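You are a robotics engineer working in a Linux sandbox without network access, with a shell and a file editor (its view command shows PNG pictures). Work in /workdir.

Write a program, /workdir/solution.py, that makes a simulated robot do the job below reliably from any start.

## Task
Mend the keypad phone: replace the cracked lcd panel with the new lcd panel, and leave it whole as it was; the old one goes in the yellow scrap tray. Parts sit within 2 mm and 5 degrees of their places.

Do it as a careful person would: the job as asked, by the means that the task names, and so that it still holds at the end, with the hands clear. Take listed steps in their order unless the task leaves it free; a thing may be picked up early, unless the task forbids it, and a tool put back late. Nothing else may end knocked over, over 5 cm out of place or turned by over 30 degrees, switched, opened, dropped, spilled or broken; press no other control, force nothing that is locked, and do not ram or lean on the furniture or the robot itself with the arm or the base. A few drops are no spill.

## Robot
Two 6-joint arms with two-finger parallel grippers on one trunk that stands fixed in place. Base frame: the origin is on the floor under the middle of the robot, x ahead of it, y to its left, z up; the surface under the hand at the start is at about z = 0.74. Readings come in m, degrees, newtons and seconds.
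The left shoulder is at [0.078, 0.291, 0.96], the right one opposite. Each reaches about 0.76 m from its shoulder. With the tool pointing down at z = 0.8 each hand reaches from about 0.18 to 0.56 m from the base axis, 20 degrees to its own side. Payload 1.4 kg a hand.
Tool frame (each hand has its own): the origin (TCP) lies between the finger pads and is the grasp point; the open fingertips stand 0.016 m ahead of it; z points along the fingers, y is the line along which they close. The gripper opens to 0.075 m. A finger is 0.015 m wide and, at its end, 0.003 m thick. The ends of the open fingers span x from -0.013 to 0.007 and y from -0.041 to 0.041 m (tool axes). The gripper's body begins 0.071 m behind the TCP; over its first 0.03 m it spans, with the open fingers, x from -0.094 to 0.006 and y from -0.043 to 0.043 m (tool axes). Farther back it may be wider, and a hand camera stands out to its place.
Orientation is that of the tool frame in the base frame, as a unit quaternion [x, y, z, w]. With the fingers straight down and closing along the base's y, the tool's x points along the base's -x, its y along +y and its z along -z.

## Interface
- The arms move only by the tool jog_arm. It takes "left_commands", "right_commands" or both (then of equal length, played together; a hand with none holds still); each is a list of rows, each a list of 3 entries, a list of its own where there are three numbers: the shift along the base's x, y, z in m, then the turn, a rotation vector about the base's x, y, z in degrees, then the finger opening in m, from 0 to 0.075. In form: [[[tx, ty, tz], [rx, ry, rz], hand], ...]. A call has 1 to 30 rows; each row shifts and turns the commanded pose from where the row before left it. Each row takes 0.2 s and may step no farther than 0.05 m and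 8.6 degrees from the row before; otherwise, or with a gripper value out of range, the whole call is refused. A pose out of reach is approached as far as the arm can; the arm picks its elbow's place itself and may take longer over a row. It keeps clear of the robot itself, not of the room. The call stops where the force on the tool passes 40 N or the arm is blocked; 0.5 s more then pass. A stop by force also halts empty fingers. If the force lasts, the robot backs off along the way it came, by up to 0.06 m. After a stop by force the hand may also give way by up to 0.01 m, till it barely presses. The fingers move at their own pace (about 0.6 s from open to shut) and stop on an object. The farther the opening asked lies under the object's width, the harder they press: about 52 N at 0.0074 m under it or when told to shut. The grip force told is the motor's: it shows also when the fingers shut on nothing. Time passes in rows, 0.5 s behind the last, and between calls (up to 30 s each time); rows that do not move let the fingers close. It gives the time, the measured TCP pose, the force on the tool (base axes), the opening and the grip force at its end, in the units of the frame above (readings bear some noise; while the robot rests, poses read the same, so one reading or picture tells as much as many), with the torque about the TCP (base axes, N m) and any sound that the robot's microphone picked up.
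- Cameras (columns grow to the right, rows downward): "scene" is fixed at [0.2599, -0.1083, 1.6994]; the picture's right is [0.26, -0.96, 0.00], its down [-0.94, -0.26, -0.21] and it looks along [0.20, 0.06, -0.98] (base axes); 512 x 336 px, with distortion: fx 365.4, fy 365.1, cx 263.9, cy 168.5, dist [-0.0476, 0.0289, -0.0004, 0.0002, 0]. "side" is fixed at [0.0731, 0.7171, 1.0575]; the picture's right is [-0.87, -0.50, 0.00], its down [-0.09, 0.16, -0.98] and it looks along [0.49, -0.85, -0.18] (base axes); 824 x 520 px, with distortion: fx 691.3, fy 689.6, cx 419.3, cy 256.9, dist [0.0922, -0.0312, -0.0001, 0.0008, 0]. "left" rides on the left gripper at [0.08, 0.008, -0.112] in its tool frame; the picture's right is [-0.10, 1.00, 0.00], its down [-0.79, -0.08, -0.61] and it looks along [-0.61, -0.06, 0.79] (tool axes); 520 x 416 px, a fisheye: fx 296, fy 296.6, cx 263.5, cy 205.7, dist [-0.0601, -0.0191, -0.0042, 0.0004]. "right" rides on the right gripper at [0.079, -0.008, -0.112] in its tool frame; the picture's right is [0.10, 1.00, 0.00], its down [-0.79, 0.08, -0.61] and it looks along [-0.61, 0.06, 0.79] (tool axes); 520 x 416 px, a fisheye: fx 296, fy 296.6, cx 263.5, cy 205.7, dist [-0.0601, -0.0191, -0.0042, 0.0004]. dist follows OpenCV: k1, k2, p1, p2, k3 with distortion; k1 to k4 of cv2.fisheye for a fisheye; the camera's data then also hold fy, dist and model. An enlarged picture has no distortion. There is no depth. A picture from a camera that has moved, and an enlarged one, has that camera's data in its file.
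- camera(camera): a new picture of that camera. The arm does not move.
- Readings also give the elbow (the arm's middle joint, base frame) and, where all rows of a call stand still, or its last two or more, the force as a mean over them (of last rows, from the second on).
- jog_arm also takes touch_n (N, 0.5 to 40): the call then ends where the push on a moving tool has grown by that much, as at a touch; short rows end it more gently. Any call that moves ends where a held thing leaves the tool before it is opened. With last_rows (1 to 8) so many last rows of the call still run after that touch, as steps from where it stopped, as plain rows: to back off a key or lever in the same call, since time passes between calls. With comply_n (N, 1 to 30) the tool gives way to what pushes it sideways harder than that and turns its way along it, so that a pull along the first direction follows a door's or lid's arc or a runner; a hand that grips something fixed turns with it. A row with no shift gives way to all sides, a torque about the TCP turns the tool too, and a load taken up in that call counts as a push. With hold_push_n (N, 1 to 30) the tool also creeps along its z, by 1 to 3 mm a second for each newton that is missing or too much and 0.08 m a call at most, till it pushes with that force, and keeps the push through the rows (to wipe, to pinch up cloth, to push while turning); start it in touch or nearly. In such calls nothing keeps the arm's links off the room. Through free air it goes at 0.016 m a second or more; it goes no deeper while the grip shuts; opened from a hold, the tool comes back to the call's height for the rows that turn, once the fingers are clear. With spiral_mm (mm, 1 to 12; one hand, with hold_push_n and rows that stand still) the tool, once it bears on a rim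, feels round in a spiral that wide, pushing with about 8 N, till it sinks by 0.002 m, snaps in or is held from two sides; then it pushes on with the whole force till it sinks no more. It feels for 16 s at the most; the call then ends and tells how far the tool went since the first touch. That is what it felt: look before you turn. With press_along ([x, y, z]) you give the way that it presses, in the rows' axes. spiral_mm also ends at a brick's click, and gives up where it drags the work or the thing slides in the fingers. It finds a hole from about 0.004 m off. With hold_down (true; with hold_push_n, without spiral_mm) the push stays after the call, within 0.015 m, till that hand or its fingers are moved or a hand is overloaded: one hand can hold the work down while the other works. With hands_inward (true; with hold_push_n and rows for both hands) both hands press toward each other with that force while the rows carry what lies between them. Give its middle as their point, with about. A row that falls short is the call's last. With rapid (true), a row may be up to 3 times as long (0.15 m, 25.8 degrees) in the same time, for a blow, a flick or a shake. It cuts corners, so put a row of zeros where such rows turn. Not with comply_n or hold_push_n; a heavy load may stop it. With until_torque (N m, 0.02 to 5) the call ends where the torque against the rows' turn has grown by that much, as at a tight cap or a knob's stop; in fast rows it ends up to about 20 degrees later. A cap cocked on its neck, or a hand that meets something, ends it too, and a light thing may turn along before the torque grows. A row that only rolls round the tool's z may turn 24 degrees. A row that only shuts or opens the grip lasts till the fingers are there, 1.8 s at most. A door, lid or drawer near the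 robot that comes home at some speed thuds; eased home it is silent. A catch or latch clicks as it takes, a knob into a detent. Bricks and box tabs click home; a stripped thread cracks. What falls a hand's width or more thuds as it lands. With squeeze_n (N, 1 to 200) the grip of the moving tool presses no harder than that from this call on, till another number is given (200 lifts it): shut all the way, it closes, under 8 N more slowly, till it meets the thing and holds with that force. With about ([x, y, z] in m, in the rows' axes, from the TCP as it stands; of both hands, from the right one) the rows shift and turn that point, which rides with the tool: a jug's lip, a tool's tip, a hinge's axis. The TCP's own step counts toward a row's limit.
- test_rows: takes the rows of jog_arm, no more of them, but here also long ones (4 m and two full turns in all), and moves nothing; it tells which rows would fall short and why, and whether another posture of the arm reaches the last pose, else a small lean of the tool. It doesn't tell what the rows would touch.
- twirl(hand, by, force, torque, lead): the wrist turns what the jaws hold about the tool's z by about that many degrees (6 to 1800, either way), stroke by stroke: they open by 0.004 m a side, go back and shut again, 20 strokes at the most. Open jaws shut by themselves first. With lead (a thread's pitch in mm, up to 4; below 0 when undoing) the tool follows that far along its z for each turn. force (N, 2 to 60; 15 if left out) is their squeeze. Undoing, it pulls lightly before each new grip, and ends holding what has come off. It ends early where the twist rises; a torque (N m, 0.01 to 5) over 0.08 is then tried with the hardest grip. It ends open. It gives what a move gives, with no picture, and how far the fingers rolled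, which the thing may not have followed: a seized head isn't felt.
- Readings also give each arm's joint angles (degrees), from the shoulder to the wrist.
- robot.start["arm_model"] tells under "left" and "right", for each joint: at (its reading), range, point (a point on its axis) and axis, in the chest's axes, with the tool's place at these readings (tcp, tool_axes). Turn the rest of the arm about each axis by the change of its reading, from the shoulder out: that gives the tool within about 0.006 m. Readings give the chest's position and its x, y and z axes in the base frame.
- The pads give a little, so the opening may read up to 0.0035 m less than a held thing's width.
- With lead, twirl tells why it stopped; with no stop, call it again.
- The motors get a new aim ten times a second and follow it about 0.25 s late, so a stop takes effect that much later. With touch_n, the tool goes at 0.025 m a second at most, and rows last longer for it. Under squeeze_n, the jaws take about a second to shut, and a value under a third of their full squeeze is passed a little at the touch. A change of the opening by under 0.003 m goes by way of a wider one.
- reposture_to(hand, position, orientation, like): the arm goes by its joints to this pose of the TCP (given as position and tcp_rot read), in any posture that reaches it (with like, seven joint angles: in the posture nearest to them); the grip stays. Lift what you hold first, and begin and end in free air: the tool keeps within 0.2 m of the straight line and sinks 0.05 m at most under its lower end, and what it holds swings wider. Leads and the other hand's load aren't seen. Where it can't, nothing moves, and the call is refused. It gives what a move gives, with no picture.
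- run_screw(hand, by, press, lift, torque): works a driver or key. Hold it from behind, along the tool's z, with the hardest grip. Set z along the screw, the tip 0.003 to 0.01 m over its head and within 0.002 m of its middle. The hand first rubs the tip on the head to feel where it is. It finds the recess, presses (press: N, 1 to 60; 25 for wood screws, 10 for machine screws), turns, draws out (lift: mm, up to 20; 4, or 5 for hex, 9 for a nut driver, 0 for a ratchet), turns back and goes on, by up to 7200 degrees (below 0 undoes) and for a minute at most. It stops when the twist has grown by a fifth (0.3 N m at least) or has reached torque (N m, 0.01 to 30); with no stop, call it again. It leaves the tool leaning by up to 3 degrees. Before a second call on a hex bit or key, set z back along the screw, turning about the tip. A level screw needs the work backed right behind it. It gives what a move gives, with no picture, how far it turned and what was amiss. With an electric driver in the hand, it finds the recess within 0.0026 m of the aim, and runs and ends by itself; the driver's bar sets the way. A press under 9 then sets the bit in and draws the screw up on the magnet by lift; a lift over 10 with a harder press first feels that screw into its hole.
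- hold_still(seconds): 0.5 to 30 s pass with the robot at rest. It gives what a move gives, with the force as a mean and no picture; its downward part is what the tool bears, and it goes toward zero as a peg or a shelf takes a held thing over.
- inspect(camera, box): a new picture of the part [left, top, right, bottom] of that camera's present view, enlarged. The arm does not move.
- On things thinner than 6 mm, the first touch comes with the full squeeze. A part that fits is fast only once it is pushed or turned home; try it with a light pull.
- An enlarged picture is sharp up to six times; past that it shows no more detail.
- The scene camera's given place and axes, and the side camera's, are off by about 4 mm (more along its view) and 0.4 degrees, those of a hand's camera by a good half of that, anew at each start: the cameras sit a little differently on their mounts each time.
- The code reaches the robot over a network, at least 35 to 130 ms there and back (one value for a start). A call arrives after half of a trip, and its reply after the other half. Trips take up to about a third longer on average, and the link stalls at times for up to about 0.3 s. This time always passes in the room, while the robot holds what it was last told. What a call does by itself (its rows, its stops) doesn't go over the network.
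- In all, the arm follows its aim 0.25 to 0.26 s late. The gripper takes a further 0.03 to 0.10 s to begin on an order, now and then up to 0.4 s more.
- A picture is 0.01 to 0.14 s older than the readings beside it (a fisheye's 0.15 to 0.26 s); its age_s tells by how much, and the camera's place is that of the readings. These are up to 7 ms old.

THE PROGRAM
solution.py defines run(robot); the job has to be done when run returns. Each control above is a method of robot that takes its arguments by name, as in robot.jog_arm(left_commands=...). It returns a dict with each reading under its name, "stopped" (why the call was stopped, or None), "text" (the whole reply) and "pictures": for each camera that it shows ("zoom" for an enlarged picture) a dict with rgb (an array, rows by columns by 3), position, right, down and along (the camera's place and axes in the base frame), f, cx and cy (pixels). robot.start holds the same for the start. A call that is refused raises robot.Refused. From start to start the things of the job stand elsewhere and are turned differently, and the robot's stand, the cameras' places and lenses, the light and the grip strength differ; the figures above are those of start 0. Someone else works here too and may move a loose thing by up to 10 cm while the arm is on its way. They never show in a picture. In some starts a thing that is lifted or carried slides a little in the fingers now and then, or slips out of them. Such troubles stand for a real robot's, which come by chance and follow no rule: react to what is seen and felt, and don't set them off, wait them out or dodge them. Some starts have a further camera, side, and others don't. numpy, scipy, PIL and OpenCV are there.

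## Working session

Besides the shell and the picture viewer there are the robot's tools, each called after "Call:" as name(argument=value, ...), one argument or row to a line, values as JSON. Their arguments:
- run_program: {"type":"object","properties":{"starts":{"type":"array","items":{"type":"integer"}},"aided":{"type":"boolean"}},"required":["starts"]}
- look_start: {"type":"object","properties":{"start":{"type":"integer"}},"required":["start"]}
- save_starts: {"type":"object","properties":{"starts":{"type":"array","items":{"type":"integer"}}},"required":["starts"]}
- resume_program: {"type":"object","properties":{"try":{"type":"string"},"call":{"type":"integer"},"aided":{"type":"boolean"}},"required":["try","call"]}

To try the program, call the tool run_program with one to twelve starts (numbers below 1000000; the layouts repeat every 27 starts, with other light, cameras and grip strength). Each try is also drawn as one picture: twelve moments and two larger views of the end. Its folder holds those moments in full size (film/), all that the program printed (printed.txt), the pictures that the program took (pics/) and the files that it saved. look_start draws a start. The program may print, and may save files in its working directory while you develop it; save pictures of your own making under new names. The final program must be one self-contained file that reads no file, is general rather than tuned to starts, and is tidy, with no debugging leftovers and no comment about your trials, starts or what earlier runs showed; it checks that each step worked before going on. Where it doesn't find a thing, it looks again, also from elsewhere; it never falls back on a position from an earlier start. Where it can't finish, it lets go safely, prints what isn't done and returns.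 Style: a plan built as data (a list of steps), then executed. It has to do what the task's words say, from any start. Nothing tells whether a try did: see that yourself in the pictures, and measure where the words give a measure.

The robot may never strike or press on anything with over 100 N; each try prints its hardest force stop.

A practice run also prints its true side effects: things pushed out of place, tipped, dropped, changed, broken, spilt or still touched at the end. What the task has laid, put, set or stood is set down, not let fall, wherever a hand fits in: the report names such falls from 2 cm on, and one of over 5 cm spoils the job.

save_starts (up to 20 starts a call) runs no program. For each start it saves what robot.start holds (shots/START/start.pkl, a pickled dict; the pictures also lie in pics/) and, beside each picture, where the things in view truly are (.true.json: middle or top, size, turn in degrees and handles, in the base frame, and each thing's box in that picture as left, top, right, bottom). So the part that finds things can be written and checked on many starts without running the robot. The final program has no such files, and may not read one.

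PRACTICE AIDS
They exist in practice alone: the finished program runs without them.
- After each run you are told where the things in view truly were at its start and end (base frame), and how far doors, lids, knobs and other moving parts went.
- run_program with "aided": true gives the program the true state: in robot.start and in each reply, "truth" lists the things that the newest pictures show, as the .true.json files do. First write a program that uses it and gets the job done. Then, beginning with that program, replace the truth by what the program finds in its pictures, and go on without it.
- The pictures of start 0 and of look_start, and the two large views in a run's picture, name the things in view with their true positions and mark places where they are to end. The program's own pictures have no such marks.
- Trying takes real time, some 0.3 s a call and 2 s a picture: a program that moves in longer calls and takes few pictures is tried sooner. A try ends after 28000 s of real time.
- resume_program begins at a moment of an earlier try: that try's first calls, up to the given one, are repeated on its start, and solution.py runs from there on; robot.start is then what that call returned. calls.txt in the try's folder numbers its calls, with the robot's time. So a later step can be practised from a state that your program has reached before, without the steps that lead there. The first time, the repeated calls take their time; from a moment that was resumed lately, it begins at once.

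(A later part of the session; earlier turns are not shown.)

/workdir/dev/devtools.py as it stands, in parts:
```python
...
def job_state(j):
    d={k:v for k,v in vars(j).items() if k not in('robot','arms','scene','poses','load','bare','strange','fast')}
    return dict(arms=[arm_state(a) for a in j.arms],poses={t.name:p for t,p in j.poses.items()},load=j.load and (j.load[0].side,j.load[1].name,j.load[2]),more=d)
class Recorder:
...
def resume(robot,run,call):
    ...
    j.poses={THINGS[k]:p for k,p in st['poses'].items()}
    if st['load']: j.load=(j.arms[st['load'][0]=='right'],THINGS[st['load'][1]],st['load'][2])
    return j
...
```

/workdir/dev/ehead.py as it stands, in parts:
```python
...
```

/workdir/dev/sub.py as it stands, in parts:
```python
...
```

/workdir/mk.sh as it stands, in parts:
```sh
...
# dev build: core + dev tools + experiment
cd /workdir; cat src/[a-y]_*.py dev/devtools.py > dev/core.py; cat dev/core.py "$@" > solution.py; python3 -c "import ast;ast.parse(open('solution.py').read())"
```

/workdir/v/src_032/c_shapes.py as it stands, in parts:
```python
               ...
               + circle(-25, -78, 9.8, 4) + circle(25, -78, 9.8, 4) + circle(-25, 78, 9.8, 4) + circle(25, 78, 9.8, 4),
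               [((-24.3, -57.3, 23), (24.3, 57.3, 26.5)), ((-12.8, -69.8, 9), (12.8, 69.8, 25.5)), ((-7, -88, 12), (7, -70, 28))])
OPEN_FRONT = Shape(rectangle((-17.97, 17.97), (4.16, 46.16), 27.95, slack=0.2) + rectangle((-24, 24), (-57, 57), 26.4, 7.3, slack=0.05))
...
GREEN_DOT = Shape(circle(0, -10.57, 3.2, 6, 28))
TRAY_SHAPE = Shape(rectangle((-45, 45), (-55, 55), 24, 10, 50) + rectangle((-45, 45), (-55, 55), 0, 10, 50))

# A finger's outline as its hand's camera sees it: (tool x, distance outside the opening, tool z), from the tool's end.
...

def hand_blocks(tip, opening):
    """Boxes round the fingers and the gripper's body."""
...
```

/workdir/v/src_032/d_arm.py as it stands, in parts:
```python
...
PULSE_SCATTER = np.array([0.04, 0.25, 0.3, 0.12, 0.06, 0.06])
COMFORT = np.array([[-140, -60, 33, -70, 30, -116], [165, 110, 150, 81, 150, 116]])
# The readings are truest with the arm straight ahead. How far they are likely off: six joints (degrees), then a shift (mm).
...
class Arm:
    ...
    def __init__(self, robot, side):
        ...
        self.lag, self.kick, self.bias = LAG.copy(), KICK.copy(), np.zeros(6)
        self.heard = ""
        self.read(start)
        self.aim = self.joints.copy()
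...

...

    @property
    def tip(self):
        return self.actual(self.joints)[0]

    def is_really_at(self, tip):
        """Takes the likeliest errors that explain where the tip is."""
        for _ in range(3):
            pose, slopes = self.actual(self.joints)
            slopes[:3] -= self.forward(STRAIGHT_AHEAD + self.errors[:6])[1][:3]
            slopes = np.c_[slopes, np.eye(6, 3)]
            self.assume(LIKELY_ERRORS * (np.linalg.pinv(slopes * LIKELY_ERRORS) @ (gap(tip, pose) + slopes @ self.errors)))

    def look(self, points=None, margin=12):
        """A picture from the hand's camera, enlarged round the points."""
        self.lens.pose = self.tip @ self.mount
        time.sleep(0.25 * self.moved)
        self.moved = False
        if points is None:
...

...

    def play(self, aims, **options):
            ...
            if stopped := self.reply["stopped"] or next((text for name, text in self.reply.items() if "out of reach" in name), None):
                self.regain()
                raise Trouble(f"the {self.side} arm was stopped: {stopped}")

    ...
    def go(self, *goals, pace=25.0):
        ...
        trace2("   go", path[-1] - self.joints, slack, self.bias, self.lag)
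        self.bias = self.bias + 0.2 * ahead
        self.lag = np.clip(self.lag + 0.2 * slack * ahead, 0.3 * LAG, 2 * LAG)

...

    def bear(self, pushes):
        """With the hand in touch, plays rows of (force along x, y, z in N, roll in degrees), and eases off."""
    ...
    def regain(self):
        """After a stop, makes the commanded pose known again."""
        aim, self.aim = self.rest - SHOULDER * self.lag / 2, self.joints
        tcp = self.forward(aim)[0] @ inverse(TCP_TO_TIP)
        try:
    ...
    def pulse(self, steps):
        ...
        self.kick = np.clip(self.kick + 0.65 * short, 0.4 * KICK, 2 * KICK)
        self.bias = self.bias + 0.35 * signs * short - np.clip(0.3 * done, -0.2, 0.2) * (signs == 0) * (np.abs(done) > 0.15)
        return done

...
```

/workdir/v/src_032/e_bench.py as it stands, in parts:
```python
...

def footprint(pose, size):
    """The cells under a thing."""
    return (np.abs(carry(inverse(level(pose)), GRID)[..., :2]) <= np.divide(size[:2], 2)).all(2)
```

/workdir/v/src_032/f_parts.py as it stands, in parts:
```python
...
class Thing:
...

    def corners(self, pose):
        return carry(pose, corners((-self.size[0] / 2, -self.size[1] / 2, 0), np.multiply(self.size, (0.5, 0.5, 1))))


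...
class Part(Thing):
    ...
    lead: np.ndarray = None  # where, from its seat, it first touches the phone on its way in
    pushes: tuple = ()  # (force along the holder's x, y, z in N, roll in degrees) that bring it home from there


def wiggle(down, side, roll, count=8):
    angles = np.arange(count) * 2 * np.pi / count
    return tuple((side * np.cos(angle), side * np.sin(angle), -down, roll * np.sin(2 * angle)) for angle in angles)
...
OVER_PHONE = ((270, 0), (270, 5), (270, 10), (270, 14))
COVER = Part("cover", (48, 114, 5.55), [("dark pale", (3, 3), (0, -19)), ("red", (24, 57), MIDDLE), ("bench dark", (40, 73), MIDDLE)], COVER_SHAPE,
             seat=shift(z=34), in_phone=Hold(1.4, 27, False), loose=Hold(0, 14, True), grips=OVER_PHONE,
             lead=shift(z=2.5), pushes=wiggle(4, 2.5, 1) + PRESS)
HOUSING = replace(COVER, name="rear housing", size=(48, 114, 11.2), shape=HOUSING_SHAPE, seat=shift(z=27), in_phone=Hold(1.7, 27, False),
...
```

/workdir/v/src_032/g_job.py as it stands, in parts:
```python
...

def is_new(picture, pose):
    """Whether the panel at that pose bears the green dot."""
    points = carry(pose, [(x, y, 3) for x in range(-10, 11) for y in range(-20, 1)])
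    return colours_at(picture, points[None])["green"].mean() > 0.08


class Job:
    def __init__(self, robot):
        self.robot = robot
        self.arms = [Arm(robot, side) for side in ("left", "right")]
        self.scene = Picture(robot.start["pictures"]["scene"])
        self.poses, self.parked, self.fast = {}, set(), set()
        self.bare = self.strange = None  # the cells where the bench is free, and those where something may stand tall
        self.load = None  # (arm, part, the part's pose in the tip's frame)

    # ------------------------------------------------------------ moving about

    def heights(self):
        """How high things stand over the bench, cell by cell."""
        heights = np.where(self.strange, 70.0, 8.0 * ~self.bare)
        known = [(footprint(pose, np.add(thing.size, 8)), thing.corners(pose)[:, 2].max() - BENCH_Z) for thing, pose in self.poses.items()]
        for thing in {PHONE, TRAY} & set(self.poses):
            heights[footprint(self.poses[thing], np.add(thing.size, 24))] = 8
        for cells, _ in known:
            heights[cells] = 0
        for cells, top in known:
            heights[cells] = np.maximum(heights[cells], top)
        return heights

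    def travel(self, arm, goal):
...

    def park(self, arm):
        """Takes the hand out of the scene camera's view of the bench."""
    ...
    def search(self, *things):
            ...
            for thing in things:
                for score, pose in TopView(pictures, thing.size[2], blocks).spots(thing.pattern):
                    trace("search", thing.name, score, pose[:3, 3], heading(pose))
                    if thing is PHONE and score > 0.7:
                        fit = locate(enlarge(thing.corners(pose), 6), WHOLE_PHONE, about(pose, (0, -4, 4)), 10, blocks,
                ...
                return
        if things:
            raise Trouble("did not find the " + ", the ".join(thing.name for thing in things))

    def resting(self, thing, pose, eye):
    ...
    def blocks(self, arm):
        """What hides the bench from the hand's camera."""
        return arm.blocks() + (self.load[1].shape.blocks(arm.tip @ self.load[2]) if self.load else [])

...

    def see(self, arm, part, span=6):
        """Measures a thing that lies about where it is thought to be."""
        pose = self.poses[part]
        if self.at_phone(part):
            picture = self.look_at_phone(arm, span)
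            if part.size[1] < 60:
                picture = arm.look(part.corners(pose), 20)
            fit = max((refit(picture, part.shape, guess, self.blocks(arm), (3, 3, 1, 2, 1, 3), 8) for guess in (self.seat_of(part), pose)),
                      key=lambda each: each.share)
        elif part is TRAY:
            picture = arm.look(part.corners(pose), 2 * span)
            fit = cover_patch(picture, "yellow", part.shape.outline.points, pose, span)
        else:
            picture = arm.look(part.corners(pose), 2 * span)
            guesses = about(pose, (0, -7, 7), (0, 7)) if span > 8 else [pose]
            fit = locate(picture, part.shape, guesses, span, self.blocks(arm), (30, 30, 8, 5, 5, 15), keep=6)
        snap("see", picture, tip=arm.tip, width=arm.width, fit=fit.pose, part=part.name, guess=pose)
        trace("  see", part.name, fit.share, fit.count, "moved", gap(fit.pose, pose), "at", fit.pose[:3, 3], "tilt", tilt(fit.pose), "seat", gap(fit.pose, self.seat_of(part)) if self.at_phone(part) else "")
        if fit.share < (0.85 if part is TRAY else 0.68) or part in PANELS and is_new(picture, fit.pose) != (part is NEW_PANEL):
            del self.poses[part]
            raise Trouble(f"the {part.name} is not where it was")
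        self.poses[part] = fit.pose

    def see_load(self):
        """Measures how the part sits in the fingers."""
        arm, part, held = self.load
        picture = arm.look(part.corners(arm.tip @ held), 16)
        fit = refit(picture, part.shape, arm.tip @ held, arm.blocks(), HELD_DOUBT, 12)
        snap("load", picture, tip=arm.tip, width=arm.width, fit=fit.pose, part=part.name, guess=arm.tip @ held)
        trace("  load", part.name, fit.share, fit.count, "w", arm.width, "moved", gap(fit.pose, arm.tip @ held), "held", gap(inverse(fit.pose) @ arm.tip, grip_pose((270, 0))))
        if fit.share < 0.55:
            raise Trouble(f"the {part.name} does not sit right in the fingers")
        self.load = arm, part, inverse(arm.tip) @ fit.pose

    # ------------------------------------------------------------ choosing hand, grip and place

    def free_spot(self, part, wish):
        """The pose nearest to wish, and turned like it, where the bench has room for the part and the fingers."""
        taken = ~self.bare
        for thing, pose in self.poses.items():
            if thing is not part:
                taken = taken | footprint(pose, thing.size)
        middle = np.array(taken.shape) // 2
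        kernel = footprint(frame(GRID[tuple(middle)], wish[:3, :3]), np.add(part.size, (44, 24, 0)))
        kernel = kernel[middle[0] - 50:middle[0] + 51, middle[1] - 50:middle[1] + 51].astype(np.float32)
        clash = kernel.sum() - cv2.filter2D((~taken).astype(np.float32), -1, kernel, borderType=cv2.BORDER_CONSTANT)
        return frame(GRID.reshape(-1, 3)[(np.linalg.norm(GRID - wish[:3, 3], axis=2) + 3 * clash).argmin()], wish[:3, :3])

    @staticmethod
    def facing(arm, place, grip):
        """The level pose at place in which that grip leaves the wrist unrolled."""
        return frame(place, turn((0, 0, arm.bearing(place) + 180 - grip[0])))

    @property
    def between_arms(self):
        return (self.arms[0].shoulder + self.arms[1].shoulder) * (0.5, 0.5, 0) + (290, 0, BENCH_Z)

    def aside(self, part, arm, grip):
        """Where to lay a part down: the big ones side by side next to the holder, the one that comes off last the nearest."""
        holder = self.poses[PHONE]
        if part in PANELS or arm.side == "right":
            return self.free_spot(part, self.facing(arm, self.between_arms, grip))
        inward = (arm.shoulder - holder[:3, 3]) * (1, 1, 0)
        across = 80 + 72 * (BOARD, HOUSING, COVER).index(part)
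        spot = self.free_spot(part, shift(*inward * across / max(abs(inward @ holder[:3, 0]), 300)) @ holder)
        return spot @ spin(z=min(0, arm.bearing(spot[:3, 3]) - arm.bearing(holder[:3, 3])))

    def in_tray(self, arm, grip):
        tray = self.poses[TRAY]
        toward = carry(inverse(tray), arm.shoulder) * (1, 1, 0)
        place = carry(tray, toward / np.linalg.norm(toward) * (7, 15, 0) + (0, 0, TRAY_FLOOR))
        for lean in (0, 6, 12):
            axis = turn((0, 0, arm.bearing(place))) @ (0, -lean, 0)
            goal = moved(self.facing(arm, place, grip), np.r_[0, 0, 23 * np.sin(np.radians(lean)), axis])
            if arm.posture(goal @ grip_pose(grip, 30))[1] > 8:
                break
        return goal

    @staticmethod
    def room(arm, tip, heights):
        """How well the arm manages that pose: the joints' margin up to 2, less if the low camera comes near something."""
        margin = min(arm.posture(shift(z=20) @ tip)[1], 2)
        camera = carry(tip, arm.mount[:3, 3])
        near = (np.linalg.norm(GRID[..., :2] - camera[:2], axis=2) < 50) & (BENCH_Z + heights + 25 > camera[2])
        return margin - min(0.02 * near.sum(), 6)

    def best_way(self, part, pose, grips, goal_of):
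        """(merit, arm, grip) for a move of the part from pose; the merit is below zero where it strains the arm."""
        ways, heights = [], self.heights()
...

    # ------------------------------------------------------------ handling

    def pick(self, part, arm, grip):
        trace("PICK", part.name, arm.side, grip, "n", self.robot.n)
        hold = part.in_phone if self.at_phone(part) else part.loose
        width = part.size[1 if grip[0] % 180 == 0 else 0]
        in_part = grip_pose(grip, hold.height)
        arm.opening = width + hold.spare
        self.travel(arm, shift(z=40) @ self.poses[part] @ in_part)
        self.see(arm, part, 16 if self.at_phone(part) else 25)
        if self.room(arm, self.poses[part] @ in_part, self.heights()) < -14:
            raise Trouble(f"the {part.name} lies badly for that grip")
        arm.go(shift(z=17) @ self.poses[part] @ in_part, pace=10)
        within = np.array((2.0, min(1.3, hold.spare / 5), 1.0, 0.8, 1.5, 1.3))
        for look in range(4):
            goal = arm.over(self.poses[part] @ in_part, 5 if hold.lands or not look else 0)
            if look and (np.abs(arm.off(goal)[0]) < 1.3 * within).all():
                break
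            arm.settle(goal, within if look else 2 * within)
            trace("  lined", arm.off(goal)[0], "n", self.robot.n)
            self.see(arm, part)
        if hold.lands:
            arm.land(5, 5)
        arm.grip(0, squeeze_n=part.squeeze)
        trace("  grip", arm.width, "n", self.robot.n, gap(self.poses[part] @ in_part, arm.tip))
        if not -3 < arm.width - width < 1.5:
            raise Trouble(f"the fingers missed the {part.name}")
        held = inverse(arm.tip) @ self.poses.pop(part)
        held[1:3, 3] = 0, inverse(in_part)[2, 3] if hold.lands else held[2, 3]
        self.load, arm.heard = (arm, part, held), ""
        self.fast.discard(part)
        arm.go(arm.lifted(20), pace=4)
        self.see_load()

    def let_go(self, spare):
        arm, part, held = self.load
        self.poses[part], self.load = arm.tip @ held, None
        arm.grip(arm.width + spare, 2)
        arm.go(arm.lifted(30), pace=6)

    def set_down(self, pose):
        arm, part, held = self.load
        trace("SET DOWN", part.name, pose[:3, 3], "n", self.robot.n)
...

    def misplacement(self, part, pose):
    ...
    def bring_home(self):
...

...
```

```bash
cd /workdir/dev; cat > ed.py <<'X'
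from sub import *
sub('d_arm.py',
('''        self.heard = ""
        self.read(start)''','''        self.heard, self.stopped = "", False
        self.read(start)'''),
('''                self.regain()
                raise Trouble''','''                self.stopped = True
                raise Trouble'''),
('''        self.bias = self.bias + 0.2 * ahead
''','''        self.bias = np.clip(self.bias + 0.2 * ahead, -LAG, LAG)
'''),
('''        self.bias = self.bias + 0.35 * signs * short - np.clip(0.3 * done, -0.2, 0.2) * (signs == 0) * (np.abs(done) > 0.15)
''','''        crept = np.clip(0.3 * done, -0.2, 0.2) * (signs == 0) * (np.abs(done) > 0.15)
        self.bias = np.clip(self.bias + 0.35 * signs * short - crept, -LAG, LAG)
'''),
('''        aim, self.aim = self.rest - SHOULDER * self.lag / 2, self.joints
''','''        aim, self.aim, self.stopped = self.rest - SHOULDER * self.lag / 2, self.joints, False
'''),
('[165, 110, 150, 81, 150, 116]','[165, 110, 146, 81, 150, 116]'),
('''    def bear(self, pushes):''','''    def bear(self, pushes=()):'''),
)
sub('c_shapes.py',
('''               [((-24.3, -57.3, 23), (24.3, 57.3, 26.5)), ((-12.8, -69.8, 9), (12.8, 69.8, 25.5)), ((-7, -88, 12), (7, -70, 28))])''',
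'''               [((-24.3, -57.3, 23), (24.3, 57.3, 26.5)), ((-12.8, -69.8, 9), (12.8, 69.8, 25.5)), ((-7, -88, 12), (7, -70, 28)),
                ((-33, -87, 0), (33, 87, 7.5))])'''),
('''rectangle((-45, 45), (-55, 55), 0, 10, 50))
''','''rectangle((-45, 45), (-55, 55), 0, 10, 50),
                   [((-45, -55, 0), (45, 55, 4)), ((-45, -55, 0), (-38, 55, 24)), ((38, -55, 0), (45, 55, 24)),
                    ((-45, -55, 0), (45, -48, 24)), ((-45, 48, 0), (45, 55, 24))])
'''),
('''def hand_blocks(tip, opening):''','''def finger_hull(shut, opening):
    """Points on the fingers' skin while they close from opening to shut."""
    return np.array([(x, side * y, z) for z, back, thick in ((0, -3, 2), (-4, -8, 3), (-13, -17, 5), (-26, -27, 7), (-41, -42, 13))
                     for x in np.linspace(back, 6, 6) for y in np.linspace(shut / 2 + 3, opening / 2 + thick, 4) for side in (-1, 1)])


def hand_blocks(tip, opening):'''),
)
sub('e_bench.py',
('''def footprint(pose, size):
    """The cells under a thing."""
    return (np.abs(carry(inverse(level(pose)), GRID)[..., :2]) <= np.divide(size[:2], 2)).all(2)
''','''def cells_of(points):
    return tuple(np.clip(np.round((points - GRID[0, 0])[:, :2] / CELL).astype(int), 0, np.subtract(GRID.shape[:2], 1)).T)


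def under(points):
    """The cells under the hull of some points."""
    hull = cv2.convexHull(np.round((points - GRID[0, 0])[:, 1::-1] / CELL).astype(np.int32))
    return cv2.fillConvexPoly(np.zeros(GRID.shape[:2], np.uint8), hull, 1) > 0
'''))
sub('f_parts.py',
('''    def corners(self, pose):
        return carry(pose, corners((-self.size[0] / 2, -self.size[1] / 2, 0), np.multiply(self.size, (0.5, 0.5, 1))))
''','''    def corners(self, pose, margin=0):
        half = np.divide(self.size[:2], 2) + margin
        return carry(pose, corners((*-half, 0), (*half, self.size[2])))
'''),
('''grips=OVER_PHONE,
             lead=shift(z=2.5)''','''grips=OVER_PHONE,
             loose_grips=ANY_WAY, lead=shift(z=2.5)'''),
('''grips=OVER_PHONE,
             lead=shift(z=3)''','''grips=OVER_PHONE,
             loose_grips=ANY_WAY, lead=shift(z=3)'''),
('''COVER = Part(''','''ANY_WAY = ((270, 0), (90, 0), (270, -15), (90, -15))
COVER = Part('''),
)
between('g_job.py','def is_new(','class Job:','''def is_new(picture, pose):
    """Whether the panel at that pose bears the green dot, which may be pale with glare."""
    dot, face = (np.median(np.log1p(picture.sample(picture.project(rim.at(pose).points)[None])[0]) @ (-1, 1, 0))
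                 for rim in (circle(0, -10.5, 3, 3), rectangle((-12, 12), (-20, 6), 3)))
    return dot - face > 0.06


def tumbled(part, pose):
    """Poses round the given one, turned and tipped, in which a fallen part may lie."""
    tips = [spin(*angles) for angles in ((0, 0), (0, 12), (0, -12), (0, 28), (0, -28), (10, 0), (-10, 0))]
    return [guess @ shift(z=-part.corners(tip)[:, 2].min()) @ tip for guess in about(level(pose), np.arange(-32, 33, 8)) for tip in tips]


@dataclass
class Load:
    arm: Arm
    part: Part
    grip: tuple
    held: np.ndarray  # the part's pose in the tip's frame

    @property
    def pose(self):
        return self.arm.tip @ self.held

    def tip_for(self, pose):
        return pose @ inverse(self.held)


''')
between('g_job.py','        self.load = None  # (arm','    def park(','''        self.misses = []  # (thing, pose) where a close look did not show it
        self.load = None

    # ------------------------------------------------------------ moving about

    def heights(self, but=None):
        """How high things stand over the bench, cell by cell."""
        heights = np.where(self.strange, 70.0, 6.0 * ~self.bare)
        for thing, pose in self.poses.items():
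            heights[under(thing.corners(pose, 6 if isinstance(thing, Part) else 12))] = 0
        for thing, pose in self.poses.items():
            for box in thing.shape.boxes if thing is not but else ():
                points = carry(pose, corners(*box))
                heights = np.maximum(heights, under(points) * (points[:, 2].max() - BENCH_Z))
        return heights

    def travel(self, arm, goal):
        """Takes the hand to goal: high up when it is empty, and no higher than it must with a load."""
        for other in self.arms:
            if other is not arm:
                self.park(other)
        self.parked.discard(arm.side)
        if not self.load:
            return arm.go(arm.raised(arm.tip, FREE_Z), arm.raised(goal, FREE_Z), arm.raised(goal, 0), pace=35)
        poses, heights, lifts = [arm.tip, *(pose for pose, _ in arm.way(arm.tip, arm.joints, goal, 12))], self.heights(), []
        for pose in poses:
            reach = self.load.part.corners(pose @ self.load.held, (22, 16))
            lowest = min(self.load.part.corners(pose @ self.load.held)[:, 2].min(), pose[2, 3])
            lifts.append(min(heights[under(reach)].max(initial=0) + HEADROOM, 48) + BENCH_Z - lowest + pose[2, 3])
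        arm.go(*(arm.raised(shift(z=max(lifts[max(i - 1, 0):i + 2]) - pose[2, 3]) @ pose, 0) for i, pose in enumerate(poses)), arm.raised(goal, 0), pace=14)

''')
sub('g_job.py',
('''                for score, pose in TopView(pictures, thing.size[2], blocks).spots(thing.pattern):
                    trace("search", thing.name, score, pose[:3, 3], heading(pose))
''','''                spots = TopView(pictures, thing.size[2], blocks).spots(thing.pattern)
                misses = [pose for missed, pose in self.misses if missed is thing]
                spots = [(score + 0.04 * len(misses) - 0.15 * sum(apart(pose, miss) < 15 for miss in misses), pose) for score, pose in spots]
                for score, pose in sorted(spots, key=lambda spot: -spot[0]):
                    trace("search", thing.name, score, pose[:3, 3], heading(pose))
'''),
('''        if things:
            raise Trouble("did not''','''        if things:
            self.poses.update({thing: self.seat_of(thing) for thing in things if isinstance(thing, Part) and PHONE in self.poses})
            raise Trouble("did not'''),
('''(self.load[1].shape.blocks(arm.tip @ self.load[2]) if self.load else [])''','''(self.load.part.shape.blocks(self.load.pose) if self.load else [])'''),
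)
between('g_job.py','    def see(self','    # ------------------------------------------------------------ choosing','''    def see(self, arm, part, span=6):
        """Measures a thing that lies about where it is thought to be."""
        pose = self.poses[part]
        if self.at_phone(part):
            picture = self.look_at_phone(arm, span)
            if part.size[1] < 60:
                picture = arm.look(part.corners(pose), 20)
            fit = max((refit(picture, part.shape, guess, self.blocks(arm), (3, 3, 1, 2, 1, 3), 8) for guess in (self.seat_of(part), pose)),
                      key=lambda each: each.share)
        elif part is TRAY:
            picture = arm.look(part.corners(pose), 2 * span)
            fit = cover_patch(picture, "yellow", part.shape.outline.points, pose, span)
        else:
            picture = arm.look(part.corners(pose), 2 * span)
            guesses = about(pose, (0, -7, 7), (0, 7)) if span > 8 else [pose]
            fit = locate(picture, part.shape, guesses, span, self.blocks(arm), (30, 30, 8, 5, 5, 15), keep=6)
        if part is not TRAY and fit.share < 0.72:
            trace("  poor", fit.share, fit.pose[:3, 3])
            wide = arm.look(part.corners(pose, 45))
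            found = locate(wide, part.shape, tumbled(part, pose), 45, self.blocks(arm), keep=16)
            snap("wide", wide, tip=arm.tip, width=arm.width, fit=found.pose, part=part.name, guess=pose)
            trace("  wide", found.share, found.count, found.pose[:3, 3])
            if found.share > fit.share:
                picture, fit = wide, found
        snap("see", picture, tip=arm.tip, width=arm.width, fit=fit.pose, part=part.name, guess=pose)
        trace("  see", part.name, fit.share, fit.count, "moved", gap(fit.pose, pose), "at", fit.pose[:3, 3], "tilt", tilt(fit.pose), "seat", gap(fit.pose, self.seat_of(part)) if self.at_phone(part) else "")
        mistaken = part in PANELS and not self.at_phone(part) and is_new(picture, fit.pose) != (part is NEW_PANEL)
        if fit.share < (0.85 if part is TRAY else 0.68) or mistaken:
            self.misses.append((part, self.poses.pop(part)))
            raise Trouble(f"the {part.name} is not where it was")
        self.poses[part] = fit.pose

    def see_load(self):
        """Measures how the part sits in the fingers."""
        arm, part, pose = self.load.arm, self.load.part, self.load.pose
        picture = arm.look(part.corners(pose), 16)
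        fit = refit(picture, part.shape, pose, arm.blocks(), HELD_DOUBT, 12)
        snap("load", picture, tip=arm.tip, width=arm.width, fit=fit.pose, part=part.name, guess=pose)
        trace("  load", part.name, fit.share, fit.count, "w", arm.width, "moved", gap(fit.pose, pose), "held", gap(inverse(fit.pose) @ arm.tip, grip_pose((270, 0))))
        if fit.share < 0.55:
            raise Trouble(f"the {part.name} does not sit right in the fingers")
        self.load.held = inverse(arm.tip) @ fit.pose

''')
between('g_job.py','    def free_spot(','    @staticmethod\n    def facing','''    def free_spot(self, part, wish):
        """The pose nearest to wish, and turned like it, where the bench has room for the part and the fingers."""
        taken = ~self.bare
        for thing, pose in self.poses.items():
            if thing is not part:
                taken = taken | under(thing.corners(pose))
        middle = np.array(taken.shape) // 2
        kernel = under(part.corners(frame(GRID[tuple(middle)], wish[:3, :3]), (22, 12)))
        kernel = kernel[middle[0] - 50:middle[0] + 51, middle[1] - 50:middle[1] + 51].astype(np.float32)
        clash = kernel.sum() - cv2.filter2D((~taken).astype(np.float32), -1, kernel, borderType=cv2.BORDER_CONSTANT)
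        return frame(GRID.reshape(-1, 3)[(np.linalg.norm(GRID - wish[:3, 3], axis=2) + 3 * clash).argmin()], wish[:3, :3])

''')
between('g_job.py','    @property\n    def between_arms','    def in_tray(','''    @property
    def between_arms(self):
        middle = (self.arms[0].shoulder + self.arms[1].shoulder) * (0.5, 0.5, 0) + (290, 0, BENCH_Z)
        return middle + np.array([(0, 0, 0), (45, -50, 0), (45, 50, 0), (0, -90, 0), (0, 90, 0)])

    def aside(self, part, arm, grip):
        """Where to lay a part down: the big ones side by side next to the holder, the one that comes off last the nearest."""
        holder, heights = self.poses[PHONE], self.heights(part)
        wishes = [self.facing(arm, place, grip) for place in self.between_arms]
        if part not in PANELS:
            inward = (self.arms[0].shoulder - holder[:3, 3]) * (1, 1, 0)
            across = 80 + 72 * (BOARD, HOUSING, COVER).index(part)
            spot = self.free_spot(part, shift(*inward * across / max(abs(inward @ holder[:3, 0]), 300)) @ holder)
            wishes.insert(0, spot @ spin(z=min(0, self.arms[0].bearing(spot[:3, 3]) - self.arms[0].bearing(holder[:3, 3]))))
        return best_of((self.free_spot(part, wish) for wish in wishes), lambda spot: self.room(arm, spot @ grip_pose(grip), heights), -1)

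''')
between('g_job.py','    @staticmethod\n    def room','    # ------------------------------------------------------------ handling','''    @staticmethod
    def room(arm, tip, heights):
        """How well the arm manages that pose: the joints' margin up to 2, less if the camera comes near the trunk or something on the bench."""
        camera = carry(tip, arm.mount[:3, 3])
        margin = min(arm.posture(shift(z=20) @ tip)[1], (camera[0] - arm.shoulder[0] - 140) / 4, 2)
        near = (np.linalg.norm(GRID[..., :2] - camera[:2], axis=2) < 50) & (BENCH_Z + heights + 25 > camera[2])
        return margin - min(0.02 * near.sum(), 6)

    @staticmethod
    def crowding(part, pose, grip, heights):
        """How deep the fingers would have to go into other things to take the part with that grip."""
        hull = carry(pose @ grip_pose(grip), finger_hull(part.width(grip), part.width(grip) + part.loose.spare))
        return max(0, (BENCH_Z + heights[cells_of(hull)] - hull[:, 2]).max() - 2)

    def best_way(self, part, pose, grips, goal_of):
        """(merit, arm, grip) for a move of the part from pose; the merit is below zero where it strains the arm."""
        ways, heights, in_seat = [], self.heights(part), apart(pose, self.seat_of(part)) < 15
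        for arm, (rank, grip) in itertools.product(self.arms, enumerate(grips)):
            margin = self.room(arm, pose @ grip_pose(grip), heights)
            if margin > -12:
                margin = min(margin, self.room(arm, goal_of(arm, grip) @ grip_pose(grip), heights))
                margin -= 0 if in_seat else min(0.8 * self.crowding(part, pose, grip, heights), 8)
            ways.append((margin - 0.05 * rank, arm, grip))
        return max(ways, key=lambda way: way[0])

    def fetch(self, part, goal_of, for_phone=False):
        """Takes the part with a hand and a grip that reach goal_of(arm, grip), if need be by way of a place between the arms."""
        self.search(part)
        grips = part.grips if for_phone else part.loose_grips + part.grips
        first_grips = part.grips if self.at_phone(part) else part.loose_grips + part.grips
        merit, arm, grip = self.best_way(part, self.poses[part], [grip for grip in grips if grip in first_grips], goal_of)
        trace("direct", merit, arm.side, grip)

        def relays():
            for place, azimuth in itertools.product(self.between_arms[:3], (180, 210, 150, 240, 120)):
                stop = self.free_spot(part, frame(place, turn((0, 0, azimuth - part.grips[0][0]))))
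                yield stop, self.best_way(part, self.poses[part], first_grips, lambda *_: stop), self.best_way(part, stop, grips, goal_of)

        if merit < -1.5:
            stop, first, second = best_of(relays(), lambda relay: min(relay[1][0], relay[2][0]), 0)
            trace("relay", first[0], second[0], stop[:3, 3], heading(stop), first[1].side, first[2], second[1].side, second[2])
            if min(first[0], second[0]) > merit + 1:
                self.pick(part, *first[1:])
                self.set_down(stop)
                merit, arm, grip = second
        if merit < -12:
            raise Trouble(f"no hand can take the {part.name} where it has to go")
        self.pick(part, arm, grip)

''')
between('g_job.py','    def pick(self','    def misplacement','''    def pick(self, part, arm, grip):
        trace("PICK", part.name, arm.side, grip, "n", self.robot.n)
        hold = part.in_phone if self.at_phone(part) else part.loose
        width = part.width(grip)
        arm.opening = width + hold.spare
        self.travel(arm, shift(z=40) @ self.poses[part] @ grip_pose(grip, hold.height))
        self.see(arm, part, 16 if self.at_phone(part) else 25)
        if not self.at_phone(part) and part.corners(self.poses[part])[:, 2].min() > BENCH_Z + 6:
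            hold = replace(hold, height=-1, lands=False)
        in_part = grip_pose(grip, hold.height)
        if self.room(arm, self.poses[part] @ in_part, self.heights(part)) < -14:
            raise Trouble(f"the {part.name} lies badly for that grip")
        hover = 5 if hold is part.in_phone else max(5, part.size[2] + 1)
        arm.go(shift(z=hover + 12) @ self.poses[part] @ in_part, pace=10)
        within = np.array((2.0, min(1.3, hold.spare / 5), 1.0, 0.8, 1.5, 1.3))
        for look in range(4):
            goal = arm.over(self.poses[part] @ in_part, hover if hold.lands or not look else 0)
            if look and (np.abs(arm.off(goal)[0]) < 1.3 * within).all():
                break
            arm.settle(goal, within if look else 2 * within)
            trace("  lined", arm.off(goal)[0], "n", self.robot.n)
            self.see(arm, part)
        if hold.lands:
            arm.land(hover, 5)
        arm.grip(0, squeeze_n=part.squeeze)
        trace("  grip", arm.width, "n", self.robot.n, gap(self.poses[part] @ in_part, arm.tip))
        if not -3 < arm.width - width < 1.5:
            raise Trouble(f"the fingers missed the {part.name}")
        held = inverse(arm.tip) @ self.poses.pop(part)
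        held[1:3, 3] = 0, inverse(in_part)[2, 3] if hold.lands else held[2, 3]
        self.load, arm.heard = Load(arm, part, grip, held), ""
        self.fast.discard(part)
        arm.go(arm.lifted(20), pace=4)
        self.see_load()

    def let_go(self, spare):
        arm = self.load.arm
        self.poses[self.load.part], self.load = self.load.pose, None
        arm.grip(arm.width + spare, 2)
        arm.go(arm.lifted(30), pace=6)

    def set_down(self, pose):
        arm, part = self.load.arm, self.load.part
        trace("SET DOWN", part.name, pose[:3, 3], "n", self.robot.n)
        self.travel(arm, arm.over(self.load.tip_for(pose), 22))
        self.see_load()
        goal = self.load.tip_for(pose)
        arm.settle(arm.over(goal, 8), (4, 4, 2.5, 1.5, 1.5, 4))
        if apart(arm.tip, goal) > 25:
            raise Trouble(f"the {arm.side} hand does not get to where the {part.name} is to lie")
        arm.land(arm.tip[2, 3] - goal[2, 3], beyond=20)
        arm.bear()
        self.let_go(10)
        self.poses[part] = level(self.poses[part])
        self.poses[part][2, 3] = BENCH_Z

''')
sub('g_job.py',
('''        arm, part, _ = self.load
        touch''','''        arm, part = self.load.arm, self.load.part
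        touch'''),
('''        held = self.load[2]
''','''        held = self.load.held
'''),
('self.misplacement(part, arm.tip @ self.load[2])','self.misplacement(part, self.load.pose)'),
('''        if self.load:
            arm, part, held = self.load
            arm.grip(0)
            if arm.width > part.size[0] - 5:
                arm.go(arm.lifted(12), pace=4)
                self.set_down(self.aside(part, arm, (heading(inverse(held)), 0)))
            self.load = None
''','''        if any(arm.stopped for arm in self.arms):
            for arm in self.arms:
                arm.regain()
        if self.load:
            arm, part = self.load.arm, self.load.part
            arm.grip(0)
            if arm.width > part.width(self.load.grip) - 5:
                arm.go(arm.lifted(12), pace=4)
                self.set_down(self.aside(part, arm, self.load.grip))
            else:
                self.poses[part], self.load = level(self.load.pose), None
                self.poses[part][2, 3] = BENCH_Z
                self.fallen.add(part)
'''),
('self.poses, self.parked, self.fast = {}, set(), set()','self.poses, self.parked, self.fast, self.fallen = {}, set(), set(), set()'),
('''            arm, grip = self.fetch(part, lambda arm, grip: self.aside(part, arm, grip))
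            self.set_down(self.aside(part, arm, grip))
''','''            self.fetch(part, lambda arm, grip: self.aside(part, arm, grip))
            arm = self.load.arm
            self.set_down(self.aside(part, arm, self.load.grip))
'''),
('''            arm, grip = self.fetch(part, self.in_tray)
            self.travel(arm, shift(z=CARRY_Z - BENCH_Z) @ self.in_tray(arm, grip) @ inverse(self.load[2]))
''','''            self.fetch(part, self.in_tray)
            arm, grip = self.load.arm, self.load.grip
            self.travel(arm, shift(z=CARRY_Z - BENCH_Z) @ self.load.tip_for(self.in_tray(arm, grip)))
'''),
('''        arm, _ = self.fetch(part, lambda *_: seat, for_phone=True)
''','''        self.fetch(part, lambda *_: seat, for_phone=True)
        arm = self.load.arm
        if carry(inverse(self.load.pose), arm.tip[:3, 3])[2] < -0.7:
            raise Trouble(f"the {part.name} sits too deep in the fingers")
'''),
('shift(z=20) @ seat @ inverse(self.load[2])','shift(z=20) @ self.load.tip_for(seat)'),
('''def is_new(''','''def best_of(options, merit, enough):
    """The first option whose merit is enough, or else the best."""
    rated = []
    for option in options:
        rated.append((merit(option), option))
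        if rated[-1][0] >= enough:
            break
    return max(rated, key=lambda each: each[0])[1]


def is_new('''),
)
sub('f_parts.py',('''that bring it home from there
''','''that bring it home from there

    def width(self, grip):
        return self.size[1 if grip[0] % 180 == 0 else 0]
'''))
X
python3 ed.py; grep -n "footprint\|self.load\[" ../src/*.py
```

```text
(no output)
```

```bash
cd /workdir/dev; cat > ed.py <<'X'
from sub import *
sub('g_job.py',('[2] < -0.7:','[2] < min(part.in_phone.height, 0) - 1:'),('> BENCH_Z + 6:\n            hold = replace(hold, height=-1,','> BENCH_Z + 4:\n            hold = replace(hold, height=-0.3,'))
s=open('devtools.py').read()
s=s.replace("'strange','fast')}","'strange','fast','fallen','misses')}\n    d2=dict(fast=[t.name for t in j.fast],fallen=[t.name for t in j.fallen])")
s=s.replace("load=j.load and (j.load[0].side,j.load[1].name,j.load[2]),more=d)","load=j.load and (j.load.arm.side,j.load.part.name,j.load.grip,j.load.held),more=d,sets=d2)")
s=s.replace("j.load=(j.arms[st['load'][0]=='right'],THINGS[st['load'][1]],st['load'][2])","j.load=Load(j.arms[st['load'][0]=='right'],THINGS[st['load'][1]],*st['load'][2:])\n    for k,v in st['sets'].items(): setattr(j,k,{THINGS[n] for n in v})")
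s+='''
def dropping(job,choose,salt=0):
    "opens the fingers in mid-carry where choose(part, count, rng) gives a share of the way"
    rng=np.random.default_rng(int(job.scene.rgb.sum())%100003+salt); counts={}; travel=job.travel
    def trav(arm,goal):
        if not job.load: return travel(arm,goal)
        part=job.load.part; counts[part]=counts.get(part,0)+1; share=choose(part,counts[part],rng)
        if share is None: return travel(arm,goal)
        play=arm.play
        def cut(aims,**o):
            del arm.play; k=max(1,int(share*(len(aims)-4))); aims=np.array(aims[:k+3])
            poses=[arm.forward(a)[0]@inverse(TCP_TO_TIP) for a in (arm.aim,*aims)]
            rows=[[(s[:3]/1000).tolist(),s[3:].tolist(),0.0 if i<k else (arm.width+3)/1000] for i,s in enumerate(gap(b,a) for a,b in zip(poses,poses[1:]))]
            for f in range(0,len(rows),30): arm.read(job.robot.jog_arm(**{arm.side+'_commands':rows[f:f+30]},rapid=True))
            arm.aim=aims[-1]; arm.opening=arm.width; arm.stopped=bool(arm.reply['stopped'])
            trace('DROPPED',part.name,share,carry(inverse(job.poses[PHONE]),job.load.pose[:3,3]),'n',job.robot.n)
            raise Trouble('dropped on purpose')
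        arm.play=cut
        return travel(arm,goal)
    job.travel=trav
'''
open('devtools.py','w').write(s)
X
python3 ed.py; cat > e13.py <<'X'
def main(robot):
    job=robot.job=Job(robot); dropping(job,lambda part,n,rng: rng.uniform(0,0.75) if n==1 else None)
    job.prepare()
    for part in (COVER,HOUSING,BOARD):
        try: job.set_aside(part)
        except Trouble as t:
            trace('TROUBLE',t); job.recover(); arm=job.arms[0]; job.park(arm)
            snap('scene',job.scene_zoom(carry(job.poses[PHONE],corners((-170,-90,0),(50,130,0)))))
            try:
                job.travel(arm,shift(z=55)@job.poses[part]@grip_pose((270,0))); job.see(arm,part,25)
            except Trouble as t: trace('TROUBLE',t)
            if part in job.poses and job.at_phone(part): break
X
cd ..; ./mk.sh dev/ehead.py dev/e13.py
```

```text
(no output)
```

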